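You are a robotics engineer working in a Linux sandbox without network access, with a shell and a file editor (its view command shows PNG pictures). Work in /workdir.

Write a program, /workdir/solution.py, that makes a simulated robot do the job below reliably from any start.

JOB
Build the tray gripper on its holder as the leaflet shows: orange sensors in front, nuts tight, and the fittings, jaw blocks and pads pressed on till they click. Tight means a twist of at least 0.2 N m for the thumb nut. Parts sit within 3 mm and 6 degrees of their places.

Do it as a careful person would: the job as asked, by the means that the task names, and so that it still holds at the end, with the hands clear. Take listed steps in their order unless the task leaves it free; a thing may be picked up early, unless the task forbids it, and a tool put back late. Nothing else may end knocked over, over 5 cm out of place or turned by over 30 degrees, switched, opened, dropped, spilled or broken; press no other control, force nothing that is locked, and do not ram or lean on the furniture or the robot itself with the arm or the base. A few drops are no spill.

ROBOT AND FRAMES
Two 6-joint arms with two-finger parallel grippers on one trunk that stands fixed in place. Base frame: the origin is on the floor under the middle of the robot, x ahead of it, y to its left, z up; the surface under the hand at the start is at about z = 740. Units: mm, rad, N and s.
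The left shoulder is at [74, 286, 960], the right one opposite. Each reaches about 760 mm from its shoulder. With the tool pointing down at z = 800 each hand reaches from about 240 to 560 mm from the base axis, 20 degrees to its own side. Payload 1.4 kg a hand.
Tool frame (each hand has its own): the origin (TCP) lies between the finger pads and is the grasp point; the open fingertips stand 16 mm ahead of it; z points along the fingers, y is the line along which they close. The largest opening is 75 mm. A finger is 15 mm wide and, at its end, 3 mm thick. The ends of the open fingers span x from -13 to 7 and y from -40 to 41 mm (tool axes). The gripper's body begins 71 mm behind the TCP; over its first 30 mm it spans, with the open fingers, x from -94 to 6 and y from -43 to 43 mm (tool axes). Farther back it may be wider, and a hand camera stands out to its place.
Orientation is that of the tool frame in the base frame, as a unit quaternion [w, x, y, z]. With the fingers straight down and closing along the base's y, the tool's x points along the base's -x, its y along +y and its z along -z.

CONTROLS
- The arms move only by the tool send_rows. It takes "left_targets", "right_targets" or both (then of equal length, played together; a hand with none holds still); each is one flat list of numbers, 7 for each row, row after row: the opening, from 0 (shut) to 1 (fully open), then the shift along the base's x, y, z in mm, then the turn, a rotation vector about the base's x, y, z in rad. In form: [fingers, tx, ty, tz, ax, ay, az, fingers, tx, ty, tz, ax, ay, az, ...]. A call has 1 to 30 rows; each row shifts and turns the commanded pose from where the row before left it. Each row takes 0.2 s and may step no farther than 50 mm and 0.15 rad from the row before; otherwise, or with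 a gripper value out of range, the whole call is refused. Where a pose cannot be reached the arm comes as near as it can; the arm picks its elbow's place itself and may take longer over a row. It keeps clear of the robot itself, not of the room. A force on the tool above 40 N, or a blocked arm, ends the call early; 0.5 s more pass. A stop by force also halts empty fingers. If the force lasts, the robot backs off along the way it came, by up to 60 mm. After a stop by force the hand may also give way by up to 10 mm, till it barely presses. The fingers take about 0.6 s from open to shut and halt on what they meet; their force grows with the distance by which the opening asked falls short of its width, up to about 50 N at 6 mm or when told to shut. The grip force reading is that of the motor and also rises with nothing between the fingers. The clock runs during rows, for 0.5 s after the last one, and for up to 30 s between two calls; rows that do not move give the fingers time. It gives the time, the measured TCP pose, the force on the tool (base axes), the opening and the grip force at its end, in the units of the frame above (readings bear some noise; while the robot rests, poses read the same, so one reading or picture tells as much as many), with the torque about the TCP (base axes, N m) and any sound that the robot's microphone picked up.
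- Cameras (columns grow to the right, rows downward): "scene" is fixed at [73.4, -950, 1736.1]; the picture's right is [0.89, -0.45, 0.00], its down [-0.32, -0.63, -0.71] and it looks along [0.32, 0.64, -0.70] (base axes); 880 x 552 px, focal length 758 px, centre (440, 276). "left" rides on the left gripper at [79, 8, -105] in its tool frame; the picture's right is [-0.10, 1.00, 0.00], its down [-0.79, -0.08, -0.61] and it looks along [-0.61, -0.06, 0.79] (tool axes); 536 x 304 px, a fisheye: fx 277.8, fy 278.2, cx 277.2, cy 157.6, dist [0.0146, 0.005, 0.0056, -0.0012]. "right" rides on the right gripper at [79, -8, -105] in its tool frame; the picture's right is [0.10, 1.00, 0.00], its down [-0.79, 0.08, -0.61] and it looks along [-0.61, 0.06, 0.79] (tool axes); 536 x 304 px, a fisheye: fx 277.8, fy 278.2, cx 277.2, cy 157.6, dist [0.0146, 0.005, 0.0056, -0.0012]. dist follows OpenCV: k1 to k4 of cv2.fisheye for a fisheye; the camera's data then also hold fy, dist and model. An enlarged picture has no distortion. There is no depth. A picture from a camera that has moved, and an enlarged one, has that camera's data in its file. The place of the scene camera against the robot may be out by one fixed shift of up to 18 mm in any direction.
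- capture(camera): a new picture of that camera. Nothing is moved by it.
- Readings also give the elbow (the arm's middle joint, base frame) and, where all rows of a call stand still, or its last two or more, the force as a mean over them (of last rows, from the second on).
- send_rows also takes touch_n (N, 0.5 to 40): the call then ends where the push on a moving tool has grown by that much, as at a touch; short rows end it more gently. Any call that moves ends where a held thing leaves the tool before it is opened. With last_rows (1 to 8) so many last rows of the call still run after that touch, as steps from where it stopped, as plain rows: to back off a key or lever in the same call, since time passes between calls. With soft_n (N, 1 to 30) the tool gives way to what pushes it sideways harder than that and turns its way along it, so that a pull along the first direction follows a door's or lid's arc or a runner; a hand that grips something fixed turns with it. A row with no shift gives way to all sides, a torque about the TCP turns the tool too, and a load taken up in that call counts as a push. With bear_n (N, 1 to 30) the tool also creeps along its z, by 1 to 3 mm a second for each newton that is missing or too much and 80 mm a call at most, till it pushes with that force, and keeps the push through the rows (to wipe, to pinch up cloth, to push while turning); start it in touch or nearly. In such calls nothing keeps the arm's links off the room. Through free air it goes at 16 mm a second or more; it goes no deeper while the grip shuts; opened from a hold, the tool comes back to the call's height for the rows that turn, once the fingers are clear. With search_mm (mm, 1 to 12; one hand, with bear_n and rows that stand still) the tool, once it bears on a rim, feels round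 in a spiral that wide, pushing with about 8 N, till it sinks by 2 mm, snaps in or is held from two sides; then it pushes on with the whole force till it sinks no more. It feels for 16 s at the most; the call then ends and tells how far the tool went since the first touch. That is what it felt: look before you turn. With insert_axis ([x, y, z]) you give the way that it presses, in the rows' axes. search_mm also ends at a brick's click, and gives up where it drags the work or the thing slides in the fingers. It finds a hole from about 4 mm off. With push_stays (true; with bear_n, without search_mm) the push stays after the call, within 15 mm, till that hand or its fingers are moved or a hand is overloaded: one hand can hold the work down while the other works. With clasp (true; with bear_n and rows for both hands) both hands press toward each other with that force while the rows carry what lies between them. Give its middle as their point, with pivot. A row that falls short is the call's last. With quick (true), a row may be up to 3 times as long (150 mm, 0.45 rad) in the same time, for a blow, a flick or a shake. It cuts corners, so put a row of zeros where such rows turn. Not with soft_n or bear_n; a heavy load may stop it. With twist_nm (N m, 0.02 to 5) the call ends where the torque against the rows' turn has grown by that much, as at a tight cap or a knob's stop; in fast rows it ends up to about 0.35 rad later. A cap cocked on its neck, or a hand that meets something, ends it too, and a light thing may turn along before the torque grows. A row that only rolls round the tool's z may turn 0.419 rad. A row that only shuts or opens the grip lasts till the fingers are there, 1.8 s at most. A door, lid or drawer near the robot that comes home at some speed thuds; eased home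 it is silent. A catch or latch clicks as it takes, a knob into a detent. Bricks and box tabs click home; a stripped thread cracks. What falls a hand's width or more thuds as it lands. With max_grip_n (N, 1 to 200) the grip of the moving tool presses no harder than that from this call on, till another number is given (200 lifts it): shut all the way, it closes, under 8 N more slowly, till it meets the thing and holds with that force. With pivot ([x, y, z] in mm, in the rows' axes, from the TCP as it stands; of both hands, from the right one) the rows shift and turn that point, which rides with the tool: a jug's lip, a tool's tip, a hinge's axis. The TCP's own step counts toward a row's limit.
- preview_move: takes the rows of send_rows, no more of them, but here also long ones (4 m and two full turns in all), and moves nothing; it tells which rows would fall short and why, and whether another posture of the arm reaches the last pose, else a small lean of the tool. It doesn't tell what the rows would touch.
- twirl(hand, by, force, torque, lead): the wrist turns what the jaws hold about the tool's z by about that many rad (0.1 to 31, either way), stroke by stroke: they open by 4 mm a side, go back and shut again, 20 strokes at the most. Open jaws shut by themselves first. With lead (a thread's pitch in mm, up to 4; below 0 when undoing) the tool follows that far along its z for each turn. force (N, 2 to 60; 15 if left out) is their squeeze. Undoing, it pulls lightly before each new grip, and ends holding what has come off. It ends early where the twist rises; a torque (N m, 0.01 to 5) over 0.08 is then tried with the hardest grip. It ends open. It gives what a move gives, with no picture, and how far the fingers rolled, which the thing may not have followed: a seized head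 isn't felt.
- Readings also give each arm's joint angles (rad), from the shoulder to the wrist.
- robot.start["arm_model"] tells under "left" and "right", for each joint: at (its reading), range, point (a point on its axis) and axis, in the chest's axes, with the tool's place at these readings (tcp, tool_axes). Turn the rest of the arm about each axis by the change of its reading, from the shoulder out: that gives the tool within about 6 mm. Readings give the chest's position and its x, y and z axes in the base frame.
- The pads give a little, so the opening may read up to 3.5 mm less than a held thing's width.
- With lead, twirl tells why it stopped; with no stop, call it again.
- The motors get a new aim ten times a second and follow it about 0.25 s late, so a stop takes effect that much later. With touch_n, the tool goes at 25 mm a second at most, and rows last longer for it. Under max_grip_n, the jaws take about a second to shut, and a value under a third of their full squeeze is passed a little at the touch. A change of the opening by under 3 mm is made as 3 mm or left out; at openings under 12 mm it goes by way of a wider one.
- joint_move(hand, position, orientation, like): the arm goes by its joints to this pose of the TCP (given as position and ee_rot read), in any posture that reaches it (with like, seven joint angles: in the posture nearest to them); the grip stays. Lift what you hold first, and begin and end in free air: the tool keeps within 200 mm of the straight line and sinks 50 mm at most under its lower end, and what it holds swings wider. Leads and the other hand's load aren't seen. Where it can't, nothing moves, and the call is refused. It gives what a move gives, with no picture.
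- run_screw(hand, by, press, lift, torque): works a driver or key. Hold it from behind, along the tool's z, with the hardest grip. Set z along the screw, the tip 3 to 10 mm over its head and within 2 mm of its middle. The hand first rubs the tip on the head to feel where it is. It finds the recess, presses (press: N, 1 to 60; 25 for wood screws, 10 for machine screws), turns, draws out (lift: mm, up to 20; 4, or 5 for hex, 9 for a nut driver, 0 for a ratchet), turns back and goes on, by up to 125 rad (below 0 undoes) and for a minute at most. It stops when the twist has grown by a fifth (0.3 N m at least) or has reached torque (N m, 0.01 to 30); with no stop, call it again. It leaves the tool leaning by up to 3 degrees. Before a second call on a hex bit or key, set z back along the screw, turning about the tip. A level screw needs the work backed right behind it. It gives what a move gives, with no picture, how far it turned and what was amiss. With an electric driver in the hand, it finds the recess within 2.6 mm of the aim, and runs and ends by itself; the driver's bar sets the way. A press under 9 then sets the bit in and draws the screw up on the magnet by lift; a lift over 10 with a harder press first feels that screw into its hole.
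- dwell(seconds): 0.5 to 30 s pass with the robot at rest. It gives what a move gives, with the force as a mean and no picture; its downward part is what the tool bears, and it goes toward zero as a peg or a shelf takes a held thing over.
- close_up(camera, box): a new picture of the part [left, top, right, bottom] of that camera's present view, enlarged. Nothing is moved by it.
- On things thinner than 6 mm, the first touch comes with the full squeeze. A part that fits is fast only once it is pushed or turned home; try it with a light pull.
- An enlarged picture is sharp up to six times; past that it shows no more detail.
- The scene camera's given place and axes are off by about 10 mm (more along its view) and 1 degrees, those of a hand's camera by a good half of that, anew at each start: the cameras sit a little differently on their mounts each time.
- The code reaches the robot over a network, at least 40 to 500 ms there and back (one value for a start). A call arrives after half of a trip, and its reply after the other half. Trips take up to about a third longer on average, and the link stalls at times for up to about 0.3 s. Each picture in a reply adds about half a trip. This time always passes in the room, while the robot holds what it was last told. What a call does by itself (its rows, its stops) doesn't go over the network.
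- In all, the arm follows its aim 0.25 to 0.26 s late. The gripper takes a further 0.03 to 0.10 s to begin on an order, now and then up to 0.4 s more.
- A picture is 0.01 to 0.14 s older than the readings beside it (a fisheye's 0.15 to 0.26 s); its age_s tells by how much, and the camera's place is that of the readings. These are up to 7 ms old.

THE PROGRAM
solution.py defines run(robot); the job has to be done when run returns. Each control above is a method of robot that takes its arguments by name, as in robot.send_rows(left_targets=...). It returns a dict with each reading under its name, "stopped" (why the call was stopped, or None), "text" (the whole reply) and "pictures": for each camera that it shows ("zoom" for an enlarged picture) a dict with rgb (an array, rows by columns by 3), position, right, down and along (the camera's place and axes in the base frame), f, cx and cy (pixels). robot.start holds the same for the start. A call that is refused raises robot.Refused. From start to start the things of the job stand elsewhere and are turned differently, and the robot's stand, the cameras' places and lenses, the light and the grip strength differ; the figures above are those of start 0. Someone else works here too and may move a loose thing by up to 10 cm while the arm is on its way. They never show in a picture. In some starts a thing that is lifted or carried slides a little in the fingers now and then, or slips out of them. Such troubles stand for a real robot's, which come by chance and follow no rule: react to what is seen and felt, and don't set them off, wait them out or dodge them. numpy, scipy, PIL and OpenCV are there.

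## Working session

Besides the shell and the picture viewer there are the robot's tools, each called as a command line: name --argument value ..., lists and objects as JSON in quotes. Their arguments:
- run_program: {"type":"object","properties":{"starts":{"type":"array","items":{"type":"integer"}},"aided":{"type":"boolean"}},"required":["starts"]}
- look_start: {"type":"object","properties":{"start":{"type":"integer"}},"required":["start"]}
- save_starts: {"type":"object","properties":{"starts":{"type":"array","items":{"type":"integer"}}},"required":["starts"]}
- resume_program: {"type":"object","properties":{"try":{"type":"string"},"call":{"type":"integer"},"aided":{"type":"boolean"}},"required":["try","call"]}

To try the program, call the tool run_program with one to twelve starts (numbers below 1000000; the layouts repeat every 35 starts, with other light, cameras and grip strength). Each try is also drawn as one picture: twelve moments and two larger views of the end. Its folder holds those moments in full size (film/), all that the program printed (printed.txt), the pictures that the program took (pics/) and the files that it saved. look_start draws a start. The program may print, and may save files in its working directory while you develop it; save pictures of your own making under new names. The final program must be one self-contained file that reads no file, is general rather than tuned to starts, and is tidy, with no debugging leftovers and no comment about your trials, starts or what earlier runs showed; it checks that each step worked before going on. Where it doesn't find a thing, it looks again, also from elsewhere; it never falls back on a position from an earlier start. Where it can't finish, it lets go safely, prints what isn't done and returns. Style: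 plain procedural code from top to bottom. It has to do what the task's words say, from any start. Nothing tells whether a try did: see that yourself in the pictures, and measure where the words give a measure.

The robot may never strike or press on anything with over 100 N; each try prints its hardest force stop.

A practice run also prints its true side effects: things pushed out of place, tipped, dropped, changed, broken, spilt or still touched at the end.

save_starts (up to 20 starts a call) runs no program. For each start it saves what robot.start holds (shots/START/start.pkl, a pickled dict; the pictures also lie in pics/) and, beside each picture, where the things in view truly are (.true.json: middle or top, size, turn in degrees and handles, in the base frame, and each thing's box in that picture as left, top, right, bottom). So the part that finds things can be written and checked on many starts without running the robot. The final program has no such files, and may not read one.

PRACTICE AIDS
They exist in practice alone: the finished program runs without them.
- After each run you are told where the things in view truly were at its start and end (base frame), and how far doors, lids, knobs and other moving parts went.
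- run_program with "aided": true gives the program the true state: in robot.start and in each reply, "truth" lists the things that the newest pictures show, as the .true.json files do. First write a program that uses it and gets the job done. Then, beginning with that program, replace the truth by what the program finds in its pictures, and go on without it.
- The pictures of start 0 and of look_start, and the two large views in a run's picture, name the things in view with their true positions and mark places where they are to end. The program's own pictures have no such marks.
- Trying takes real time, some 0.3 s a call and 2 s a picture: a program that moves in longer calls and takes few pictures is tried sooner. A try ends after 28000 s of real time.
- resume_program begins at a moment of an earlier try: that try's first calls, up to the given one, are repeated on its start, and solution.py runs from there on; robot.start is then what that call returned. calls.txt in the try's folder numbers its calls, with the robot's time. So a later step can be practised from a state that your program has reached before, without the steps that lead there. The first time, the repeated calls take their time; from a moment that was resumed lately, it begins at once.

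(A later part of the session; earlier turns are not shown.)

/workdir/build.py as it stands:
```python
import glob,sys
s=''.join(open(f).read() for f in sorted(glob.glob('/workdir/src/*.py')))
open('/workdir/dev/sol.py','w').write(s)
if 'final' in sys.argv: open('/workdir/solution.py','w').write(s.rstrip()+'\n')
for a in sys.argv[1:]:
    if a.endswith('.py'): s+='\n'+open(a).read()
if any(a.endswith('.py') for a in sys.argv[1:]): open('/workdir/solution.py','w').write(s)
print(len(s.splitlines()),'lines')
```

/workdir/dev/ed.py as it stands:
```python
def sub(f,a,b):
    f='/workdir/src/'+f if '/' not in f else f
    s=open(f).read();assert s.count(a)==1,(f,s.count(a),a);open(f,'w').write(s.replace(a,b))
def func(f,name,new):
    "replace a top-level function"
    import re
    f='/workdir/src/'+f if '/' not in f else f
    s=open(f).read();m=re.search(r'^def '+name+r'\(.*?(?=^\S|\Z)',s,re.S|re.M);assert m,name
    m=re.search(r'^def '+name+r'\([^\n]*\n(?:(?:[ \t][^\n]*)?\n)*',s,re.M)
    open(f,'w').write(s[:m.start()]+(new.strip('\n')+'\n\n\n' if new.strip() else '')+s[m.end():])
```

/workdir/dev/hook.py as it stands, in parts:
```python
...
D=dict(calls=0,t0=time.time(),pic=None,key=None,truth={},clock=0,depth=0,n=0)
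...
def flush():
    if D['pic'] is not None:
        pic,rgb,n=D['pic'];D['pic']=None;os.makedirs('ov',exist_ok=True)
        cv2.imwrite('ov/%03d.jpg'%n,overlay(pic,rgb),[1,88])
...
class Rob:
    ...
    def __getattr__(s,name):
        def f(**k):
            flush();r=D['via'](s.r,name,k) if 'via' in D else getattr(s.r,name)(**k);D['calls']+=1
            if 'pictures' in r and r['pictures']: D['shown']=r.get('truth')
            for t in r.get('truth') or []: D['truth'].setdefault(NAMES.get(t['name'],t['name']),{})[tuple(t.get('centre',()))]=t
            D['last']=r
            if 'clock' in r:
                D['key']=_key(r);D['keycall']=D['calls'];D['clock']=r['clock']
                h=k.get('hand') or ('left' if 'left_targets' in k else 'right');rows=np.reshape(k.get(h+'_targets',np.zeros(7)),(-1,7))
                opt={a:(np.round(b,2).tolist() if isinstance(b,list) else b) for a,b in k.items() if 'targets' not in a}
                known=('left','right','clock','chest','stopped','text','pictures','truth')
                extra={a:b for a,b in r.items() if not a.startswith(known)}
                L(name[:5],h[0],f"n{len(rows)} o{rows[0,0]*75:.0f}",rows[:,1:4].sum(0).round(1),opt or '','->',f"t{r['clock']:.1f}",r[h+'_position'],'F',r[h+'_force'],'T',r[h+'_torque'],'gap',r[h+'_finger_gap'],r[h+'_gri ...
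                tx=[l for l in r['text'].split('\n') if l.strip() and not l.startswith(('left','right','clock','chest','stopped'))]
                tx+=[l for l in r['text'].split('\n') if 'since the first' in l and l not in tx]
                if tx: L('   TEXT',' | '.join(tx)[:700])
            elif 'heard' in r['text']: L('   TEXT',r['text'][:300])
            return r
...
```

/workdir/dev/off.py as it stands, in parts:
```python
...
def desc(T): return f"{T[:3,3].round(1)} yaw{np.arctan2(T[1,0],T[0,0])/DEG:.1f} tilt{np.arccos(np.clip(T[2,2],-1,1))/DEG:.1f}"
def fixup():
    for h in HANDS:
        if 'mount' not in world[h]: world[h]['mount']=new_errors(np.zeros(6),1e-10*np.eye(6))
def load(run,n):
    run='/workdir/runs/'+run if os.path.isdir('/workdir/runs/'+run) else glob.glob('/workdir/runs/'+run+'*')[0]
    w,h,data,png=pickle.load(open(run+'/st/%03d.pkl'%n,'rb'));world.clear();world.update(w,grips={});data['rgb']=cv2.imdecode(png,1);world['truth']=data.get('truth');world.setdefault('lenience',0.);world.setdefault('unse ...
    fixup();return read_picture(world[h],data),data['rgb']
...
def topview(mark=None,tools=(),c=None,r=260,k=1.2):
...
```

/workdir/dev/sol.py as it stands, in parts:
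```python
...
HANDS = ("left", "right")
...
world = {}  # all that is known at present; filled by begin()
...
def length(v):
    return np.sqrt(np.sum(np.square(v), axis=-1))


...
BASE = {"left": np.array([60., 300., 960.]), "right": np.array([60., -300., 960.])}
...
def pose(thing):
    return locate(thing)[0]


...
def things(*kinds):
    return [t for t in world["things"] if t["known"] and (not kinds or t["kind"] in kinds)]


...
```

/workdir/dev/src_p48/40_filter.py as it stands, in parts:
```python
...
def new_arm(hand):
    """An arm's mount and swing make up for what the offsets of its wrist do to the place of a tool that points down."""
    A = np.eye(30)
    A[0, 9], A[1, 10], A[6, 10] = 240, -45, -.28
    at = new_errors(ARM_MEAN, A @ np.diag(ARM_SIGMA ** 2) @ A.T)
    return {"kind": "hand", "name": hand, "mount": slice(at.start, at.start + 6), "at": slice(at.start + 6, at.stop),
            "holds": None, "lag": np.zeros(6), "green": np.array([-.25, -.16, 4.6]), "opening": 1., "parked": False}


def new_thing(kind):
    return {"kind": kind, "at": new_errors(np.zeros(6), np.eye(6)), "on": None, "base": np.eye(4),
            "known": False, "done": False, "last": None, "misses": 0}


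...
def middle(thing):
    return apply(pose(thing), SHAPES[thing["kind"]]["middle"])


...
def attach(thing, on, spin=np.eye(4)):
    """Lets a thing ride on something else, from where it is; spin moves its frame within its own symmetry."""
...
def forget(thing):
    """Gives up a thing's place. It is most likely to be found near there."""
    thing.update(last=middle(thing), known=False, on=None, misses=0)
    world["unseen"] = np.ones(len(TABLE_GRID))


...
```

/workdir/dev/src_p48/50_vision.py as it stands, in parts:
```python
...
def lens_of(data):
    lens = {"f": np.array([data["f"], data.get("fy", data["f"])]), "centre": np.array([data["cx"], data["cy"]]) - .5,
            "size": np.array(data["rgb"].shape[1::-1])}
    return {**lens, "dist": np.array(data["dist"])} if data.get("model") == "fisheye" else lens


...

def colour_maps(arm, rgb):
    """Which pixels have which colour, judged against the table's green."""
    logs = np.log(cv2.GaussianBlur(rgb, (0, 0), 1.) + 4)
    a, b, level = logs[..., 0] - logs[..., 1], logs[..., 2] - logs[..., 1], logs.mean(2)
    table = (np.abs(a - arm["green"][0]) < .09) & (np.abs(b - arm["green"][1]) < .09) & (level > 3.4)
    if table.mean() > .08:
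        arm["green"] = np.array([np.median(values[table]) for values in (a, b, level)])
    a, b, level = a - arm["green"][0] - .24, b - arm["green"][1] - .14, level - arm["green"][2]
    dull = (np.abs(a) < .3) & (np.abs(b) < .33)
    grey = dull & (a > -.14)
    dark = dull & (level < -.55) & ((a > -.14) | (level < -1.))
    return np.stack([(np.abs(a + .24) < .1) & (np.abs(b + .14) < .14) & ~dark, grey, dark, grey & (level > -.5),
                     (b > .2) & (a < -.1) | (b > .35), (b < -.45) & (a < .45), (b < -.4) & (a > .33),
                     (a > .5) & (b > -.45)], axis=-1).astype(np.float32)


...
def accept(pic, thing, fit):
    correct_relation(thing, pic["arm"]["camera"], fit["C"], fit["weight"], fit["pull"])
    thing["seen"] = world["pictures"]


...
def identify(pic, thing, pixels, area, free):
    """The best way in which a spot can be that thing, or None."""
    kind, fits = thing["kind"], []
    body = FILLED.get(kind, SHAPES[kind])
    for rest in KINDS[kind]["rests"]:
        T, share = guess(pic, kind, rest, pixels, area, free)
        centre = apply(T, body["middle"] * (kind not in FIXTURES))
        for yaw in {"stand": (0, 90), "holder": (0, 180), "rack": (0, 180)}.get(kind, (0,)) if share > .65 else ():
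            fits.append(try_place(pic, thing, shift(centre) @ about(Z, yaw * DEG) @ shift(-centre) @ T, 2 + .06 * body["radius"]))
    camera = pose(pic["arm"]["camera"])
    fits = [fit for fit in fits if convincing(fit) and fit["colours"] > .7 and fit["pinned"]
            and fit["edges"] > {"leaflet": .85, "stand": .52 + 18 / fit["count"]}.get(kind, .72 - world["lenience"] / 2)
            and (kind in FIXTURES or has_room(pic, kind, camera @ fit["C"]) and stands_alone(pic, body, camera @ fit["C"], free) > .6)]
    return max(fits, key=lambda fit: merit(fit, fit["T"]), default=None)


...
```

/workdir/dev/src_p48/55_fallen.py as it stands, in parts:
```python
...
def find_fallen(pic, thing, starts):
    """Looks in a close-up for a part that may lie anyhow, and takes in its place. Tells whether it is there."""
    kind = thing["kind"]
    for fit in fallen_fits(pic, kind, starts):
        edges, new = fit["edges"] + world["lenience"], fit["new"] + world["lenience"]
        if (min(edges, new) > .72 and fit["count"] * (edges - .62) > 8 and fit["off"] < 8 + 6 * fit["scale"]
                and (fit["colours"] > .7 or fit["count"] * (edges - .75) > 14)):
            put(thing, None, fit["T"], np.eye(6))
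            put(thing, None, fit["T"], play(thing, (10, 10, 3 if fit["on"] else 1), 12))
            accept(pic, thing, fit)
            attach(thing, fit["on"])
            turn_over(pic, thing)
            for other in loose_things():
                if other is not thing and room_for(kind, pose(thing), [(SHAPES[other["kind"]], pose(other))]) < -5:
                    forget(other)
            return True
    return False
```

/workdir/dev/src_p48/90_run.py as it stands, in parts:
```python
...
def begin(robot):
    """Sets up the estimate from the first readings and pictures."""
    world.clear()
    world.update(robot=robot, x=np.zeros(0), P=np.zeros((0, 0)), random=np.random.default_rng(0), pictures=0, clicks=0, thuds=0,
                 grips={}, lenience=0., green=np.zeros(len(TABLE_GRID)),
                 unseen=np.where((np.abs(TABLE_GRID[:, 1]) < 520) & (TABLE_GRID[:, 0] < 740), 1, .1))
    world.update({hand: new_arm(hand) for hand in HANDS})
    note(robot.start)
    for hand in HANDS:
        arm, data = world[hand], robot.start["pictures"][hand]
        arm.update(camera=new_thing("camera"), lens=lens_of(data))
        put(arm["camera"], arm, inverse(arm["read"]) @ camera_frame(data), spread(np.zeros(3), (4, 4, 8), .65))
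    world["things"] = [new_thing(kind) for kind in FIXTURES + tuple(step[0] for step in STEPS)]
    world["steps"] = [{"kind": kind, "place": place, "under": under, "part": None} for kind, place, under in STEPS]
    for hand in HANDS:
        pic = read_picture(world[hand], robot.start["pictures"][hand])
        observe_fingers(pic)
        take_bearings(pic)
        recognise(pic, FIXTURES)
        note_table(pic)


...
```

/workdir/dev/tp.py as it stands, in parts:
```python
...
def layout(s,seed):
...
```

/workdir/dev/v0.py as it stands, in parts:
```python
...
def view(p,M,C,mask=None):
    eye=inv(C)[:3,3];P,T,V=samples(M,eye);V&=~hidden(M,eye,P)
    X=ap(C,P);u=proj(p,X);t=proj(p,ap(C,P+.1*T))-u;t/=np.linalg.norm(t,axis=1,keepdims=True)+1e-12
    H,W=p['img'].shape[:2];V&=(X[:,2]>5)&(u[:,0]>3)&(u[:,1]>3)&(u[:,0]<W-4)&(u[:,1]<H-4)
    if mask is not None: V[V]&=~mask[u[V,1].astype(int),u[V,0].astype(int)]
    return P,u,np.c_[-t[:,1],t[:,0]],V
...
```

```bash
cd /workdir/dev; cat ed.py; cat > /tmp/p49.py <<'E'
from ed import *
func('50_vision.py','colour_maps','''def log_colours(rgb):
    """The red and the blue of each pixel against its green, and its brightness, all as logarithms."""
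    logs = np.log(cv2.GaussianBlur(np.asarray(rgb, np.float32), (0, 0), 1.) + 4)
    return logs[..., 0] - logs[..., 1], logs[..., 2] - logs[..., 1], logs.mean(2)


def table_colour(rgb):
    """How a camera renders the table's green: the least red of the common colours in a whole view."""
    a, b, level = log_colours(rgb)
    counts, reds, blues = np.histogram2d(a[level > 3.4], b[level > 3.4], 60, [(-.6, .6), (-.6, .6)])
    counts = cv2.GaussianBlur(counts, (0, 0), 1.5)
    i, j = np.argwhere((counts == cv2.dilate(counts, np.ones((5, 5)))) & (counts > .2 * counts.max()))[0]
    table = (np.abs(a - reds[i] - .01) < .09) & (np.abs(b - blues[j] - .01) < .09) & (level > 3.4)
    return np.array([np.median(values[table]) for values in (a, b, level)])


def colour_maps(arm, rgb):
    """Which pixels have which colour, judged against the table's green."""
    a, b, level = log_colours(rgb)
    table = (np.abs(a - arm["green"][0]) < .09) & (np.abs(b - arm["green"][1]) < .09) & (level > 3.4)
    if table.mean() > .08:
        arm["green"][2] = np.median(level[table])
    a, b, level = a - arm["green"][0] - .24, b - arm["green"][1] - .14, level - arm["green"][2]
    dull = (np.abs(a) < .3) & (np.abs(b) < .33)
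    grey = dull & (a > -.14)
    dark = dull & (level < -.55) & ((a > -.14) | (level < -1.))
    return np.stack([(np.abs(a + .24) < .1) & (np.abs(b + .14) < .14) & ~dark, grey, dark, grey & (level > -.5),
                     (b > .2) & (a < -.1) | (b > .35), (b < -.45) & (a < .45), (b < -.4) & (a > .33),
                     (a > .5) & (b > -.45)], axis=-1).astype(np.float32)
''')
sub('40_filter.py','''"lag": np.zeros(6), "green": np.array([-.25, -.16, 4.6]), "opening"''','''"lag": np.zeros(6), "opening"''')
sub('90_run.py','lens=lens_of(data))','lens=lens_of(data), green=table_colour(data["rgb"]))')
sub('50_vision.py','''{"leaflet": .85, "stand": .52 + 18 / fit["count"]}.get(kind, .72 - world["lenience"] / 2)
''','''{"leaflet": .9, "stand": .52 + 18 / fit["count"]}.get(kind, .72 - world["lenience"] / 2)
            and (kind != "leaflet" or fit["count"] > 56 - 120 * world["lenience"])
''')
sub('40_filter.py','''"known": False, "done": False, "last": None, "misses": 0}''','''"known": False, "doubtful": False, "done": False, "last": None, "misses": 0}''')
sub('40_filter.py','''    """Gives up a thing's place. It is most likely to be found near there."""
    thing.update(last=middle(thing), known=False, on=None, misses=0)''','''    """Gives up a thing's place. It is most likely to be found near there, unless it may never have been there."""
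    thing.update(last=thing["last"] if thing["doubtful"] else middle(thing), known=False, doubtful=False, on=None, misses=0)''')
sub('50_vision.py','''    thing["seen"] = world["pictures"]
''','''    thing.update(seen=world["pictures"], doubtful=False)
''')
sub('55_fallen.py','''            attach(thing, fit["on"])
''','''            attach(thing, fit["on"])
            thing["doubtful"] = True
''')
E
PYTHONPATH=. python3 /tmp/p49.py; cd ..; python3 - <<'E'
import re
p='dev/hook.py';s=open(p).read()
s=s.replace("            flush();r=D['via']","            if time.time()-D['t0']>D.get('cap',5400) or D['n']>D.get('pics',420): raise KeyError('dev cap')\n            flush();r=D['via']")
open(p,'w').write(s)
p='dev/off.py';s=open(p).read()
s=s.replace("def fixup():\n","def fixup():\n    for t in world['things']: t.setdefault('doubtful',False)\n")
open(p,'w').write(s)
E
python3 build.py dev/hook.py; cd dev; cat > t11.py <<'E'
from off import *
for s in range(20):
    st=pickle.load(open(f'/workdir/shots/{s}/start.pkl','rb'))
    print(s,[table_colour(st['pictures'][h]['rgb']) for h in HANDS])
E
python3 t11.py | sed 's/array//g'
```

```text
def sub(f,a,b):
    f='/workdir/src/'+f if '/' not in f else f
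    s=open(f).read();assert s.count(a)==1,(f,s.count(a),a);open(f,'w').write(s.replace(a,b))
def func(f,name,new):
    "replace a top-level function"
    import re
    f='/workdir/src/'+f if '/' not in f else f
    s=open(f).read();m=re.search(r'^def '+name+r'\(.*?(?=^\S|\Z)',s,re.S|re.M);assert m,name
    m=re.search(r'^def '+name+r'\([^\n]*\n(?:(?:[ \t][^\n]*)?\n)*',s,re.M)
    open(f,'w').write(s[:m.start()]+(new.strip('\n')+'\n\n\n' if new.strip() else '')+s[m.end():])
2807 lines
0 [([-0.29, -0.13,  4.74], dtype=float32), ([-0.27, -0.16,  4.79], dtype=float32)]
1 [([-0.27, -0.12,  4.61], dtype=float32), ([-0.25, -0.13,  4.64], dtype=float32)]
2 [([-0.24, -0.2 ,  4.6 ], dtype=float32), ([-0.25, -0.16,  4.6 ], dtype=float32)]
3 [([-0.25, -0.15,  4.58], dtype=float32), ([-0.25, -0.21,  4.57], dtype=float32)]
4 [([-0.2 , -0.21,  4.28], dtype=float32), ([-0.21, -0.19,  4.61], dtype=float32)]
5 [([-0.26, -0.16,  4.78], dtype=float32), ([-0.26, -0.15,  4.73], dtype=float32)]
6 [([-0.24, -0.21,  4.65], dtype=float32), ([-0.25, -0.22,  4.63], dtype=float32)]
7 [([-0.25, -0.16,  4.52], dtype=float32), ([-0.24, -0.17,  4.54], dtype=float32)]
8 [([-0.27, -0.13,  4.39], dtype=float32), ([-0.28, -0.13,  4.29], dtype=float32)]
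9 [([-0.2 , -0.2 ,  4.59], dtype=float32), ([-0.21, -0.2 ,  4.49], dtype=float32)]
10 [([-0.19, -0.21,  4.42], dtype=float32), ([-0.18, -0.23,  4.47], dtype=float32)]
11 [([-0.33, -0.12,  4.74], dtype=float32), ([-0.36, -0.09,  4.61], dtype=float32)]
12 [([-0.2 , -0.23,  4.64], dtype=float32), ([-0.21, -0.23,  4.47], dtype=float32)]
13 [([-0.28, -0.14,  4.77], dtype=float32), ([-0.25, -0.16,  4.67], dtype=float32)]
14 [([-0.25, -0.15,  4.57], dtype=float32), ([-0.21, -0.16,  4.75], dtype=float32)]
15 [([-0.21, -0.17,  4.71], dtype=float32), ([-0.22, -0.17,  4.6 ], dtype=float32)]
16 [([-0.25, -0.18,  4.58], dtype=float32), ([-0.25, -0.17,  4.5 ], dtype=float32)]
17 [([-0.22, -0.13,  4.63], dtype=float32), ([-0.25, -0.11,  4.72], dtype=float32)]
18 [([-0.24, -0.17,  4.53], dtype=float32), ([-0.25, -0.17,  4.59], dtype=float32)]
19 [([-0.31, -0.12,  4.57], dtype=float32), ([-0.24, -0.17,  4.55], dtype=float32)]
```

```bash
cd /workdir/dev; cat > /tmp/p50.py <<'E'
from ed import *
sub('50_vision.py','60, [(-.6, .6), (-.6, .6)])','(40, 20), [(-.5, .3), (-.4, 0)])')
E
PYTHONPATH=. python3 /tmp/p50.py; cd ..; python3 build.py dev/hook.py; cd dev; python3 t11.py | sed 's/array//g; s/, dtype=float32//g' | awk 'NR%3==0'; cat tp.py; cat > t13.py <<'E'
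from tl import *
layout(5,1)
for t in things('pad'): print(desc(pose(t)),middle(t),[length((middle(t)-BASE[h])[:2]) for h in HANDS])
print(desc(pose(things('leaflet')[0])))
t=max(things('pad'),key=lambda t:middle(t)[0])
from off import topview
cv2.imwrite('/workdir/tmp/a.png',topview(t,r=300))
E
OMP_NUM_THREADS=1 python3 t13.py
```

```text
2807 lines
2 [([-0.24, -0.2 ,  4.6 ]), ([-0.25, -0.16,  4.6 ])]
5 [([-0.26, -0.16,  4.78]), ([-0.26, -0.15,  4.73])]
8 [([-0.27, -0.13,  4.39]), ([-0.28, -0.13,  4.29])]
11 [([-0.33, -0.12,  4.74]), ([-0.36, -0.09,  4.61])]
14 [([-0.25, -0.15,  4.57]), ([-0.21, -0.16,  4.75])]
17 [([-0.22, -0.13,  4.63]), ([-0.25, -0.11,  4.72])]
# offline test of the planner: python3 tp.py "[surveyed starts]" seed [path] ; seed>0 moves loose things at random
import sys
from off import *
def layout(s,seed):
    w=pickle.load(open(f'/workdir/surv/{s}.pkl','rb'));world.clear();world.update(w,grips={},odds=np.ones(len(TABLE_GRID)));fixup();rnd=np.random.default_rng(seed*100+s);world.update(lenience=0.,green=1.*(TABLE_GRID[:,0]>pose(things('holder')[0])[0,3]-225))
    for t in world['things']:
        t.setdefault('last',None);t.setdefault('misses',0)
        if t['kind'] in FIXTURES or t['on'] is not None or (seed==0 and t['known']): continue
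        k=t['kind'];T=pose(t) if t['known'] else pose(things(k)[0]);m=apply(T,SHAPES[k]['middle'])
        for _ in range(200):
            a=rnd.uniform(0,6.3);p=m+rnd.uniform(30,100)*np.r_[np.cos(a),np.sin(a),0];U=resting(k,about(Z,rnd.uniform(0,6.3))@T,*p[:2])
            pts=apply(U,np.vstack([SHAPES[k]['edges'][:,:3],SHAPES[k]['patches'][:,:3]]))
            if 230<p[0]<700 and min(length((p-BASE[h])[:2]) for h in HANDS)<660 and min(distance_to(b,apply(inverse(F),pts)).min() for b,F in bodies([t]))>20: put(t,None,U,np.eye(6)*1e-6);break
    for h in HANDS: world[h]['read']=skeleton(h,PARKED[h])[0]
def tdesc(T): return f"t{np.degrees(np.arccos(np.clip(-T[2,2],-1,1)))*(1 if T[2,0]<=0.01 else -1):.0f}s{np.degrees(np.arcsin(np.clip(abs(T[2,1]),0,1))):.0f}"
def go(s,seed):
    layout(s,seed);t0=time.time();H=things('holder')[0];out=[];legs=0
    world['steps']=[{'kind':k,'place':p,'under':u,'part':None} for k,p,u in STEPS]
    for no,(kind,seat,_) in enumerate(STEPS):
        if kind=='head':
            for t in loose_things():
                t1=time.time();p=way_aside(t)
                if p: out.append(f"ASIDE {t['kind']}{(middle(t)-pose(H)[:3,3])[:2].round()} {p['arm']['name'][0]} c{p['cost']:.0f} sl{p['slack']} w{p['width']:.0f} {tdesc(pose(t)@p['spin']@p['grip'])}>{tdesc(p['target']@p['grip'])} {(p['target']-pose(H))[:2,3].round()} {time.time()-t1:.0f}s");put(t,None,p['target'],np.eye(6)*1e-6);legs+=1
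        world['steps'][no]['part']=1
        step={'kind':kind,'on':H,'seat':seat};goal=seat_of(step);txt='';odd=False
        for n in range(8):
            t1=time.time();c=next_leg(step,0)
            if c is None:
                import tq
                t=[t for t in things(kind) if not t['done']][0];odd=True;r=tq.nudge_test(t)
                if r: txt+=r;continue
                txt+=f' NONE {desc(pose(t))}';break
            t,p=c;legs+=1;arm=p['arm'];A=pose(t)@p['spin']@p['grip'];B=p['target']@p['grip']
            txt+=f" {arm['name'][0]}[{p['cost']:.0f} w{p['width']:.0f} {tdesc(A)}>{tdesc(B)}"+(f" sl{p['slack']} sk{p['skew'][0]/DEG:.0f},{p['skew'][1]/DEG:.0f} {time.time()-t1:.0f}s" if p['slack'] else '')+']';odd|=p['slack']>0 or n>1
            if 'path' in sys.argv:
                t1=time.time()
                if find_path(arm,A@shift(-BACK_OFF*Z),opening_for(p['width'],p['skew'])) is None: txt+='NOPATH1';odd=True
                arm['read']=reading_for(arm,shift(way_out_of(t))@A);put(t,arm,inverse(p['grip']),np.eye(6)*1e-6);arm['holds']=t
                if find_path(arm,shift(way_to(step) if p['final'] else 30*Z)@B,p['width']) is None: txt+='NOPATH2';odd=True
                arm['holds']=None;arm['read']=reading_for(arm,B@shift(-BACK_OFF*Z));put(t,None,p['target'],np.eye(6)*1e-6)
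                if find_path(arm,pose(arm)*0+skeleton(arm['name'],PARKED[arm['name']])[0],opening_for(p['width'])) is None: txt+='NOPATH3';odd=True
                arm['read']=skeleton(arm['name'],PARKED[arm['name']])[0]
                if time.time()-t1>6: txt+=f'slow{time.time()-t1:.0f}';odd=True
            put(t,None,p['target'],np.eye(6)*1e-6)
            if p['final']: break
        put(t,H,seat,np.eye(6)*1e-6);t['done']=True
        if odd or 'all' in sys.argv: out.append(kind+txt)
    print(s,seed,pose(H)[:2,3].round(),f'{time.time()-t0:.0f}s legs {legs}:',' | '.join(out),flush=True)
if __name__=='__main__':
    for s in eval(sys.argv[1]): go(s,int(sys.argv[2]))
[ 700.7 -284.4  740. ] yaw-72.7 tilt0.0 [ 700.67 -284.4   749.3 ] [np.float64(867.1718788732504), np.float64(640.8647981410933)]
[ 693.  -155.4  740. ] yaw51.6 tilt0.0 [ 692.98 -155.37  749.3 ] [np.float64(779.7565058647925), np.float64(649.2895212639003)]
[772.  162.9 740. ] yaw-9.0 tilt0.0
```

```bash
cd /workdir; cp -r src dev/src_p50; python3 build.py dev/hook.py; python3 -c "import ast;ast.parse(open('solution.py').read())"
```

```text
2807 lines
```

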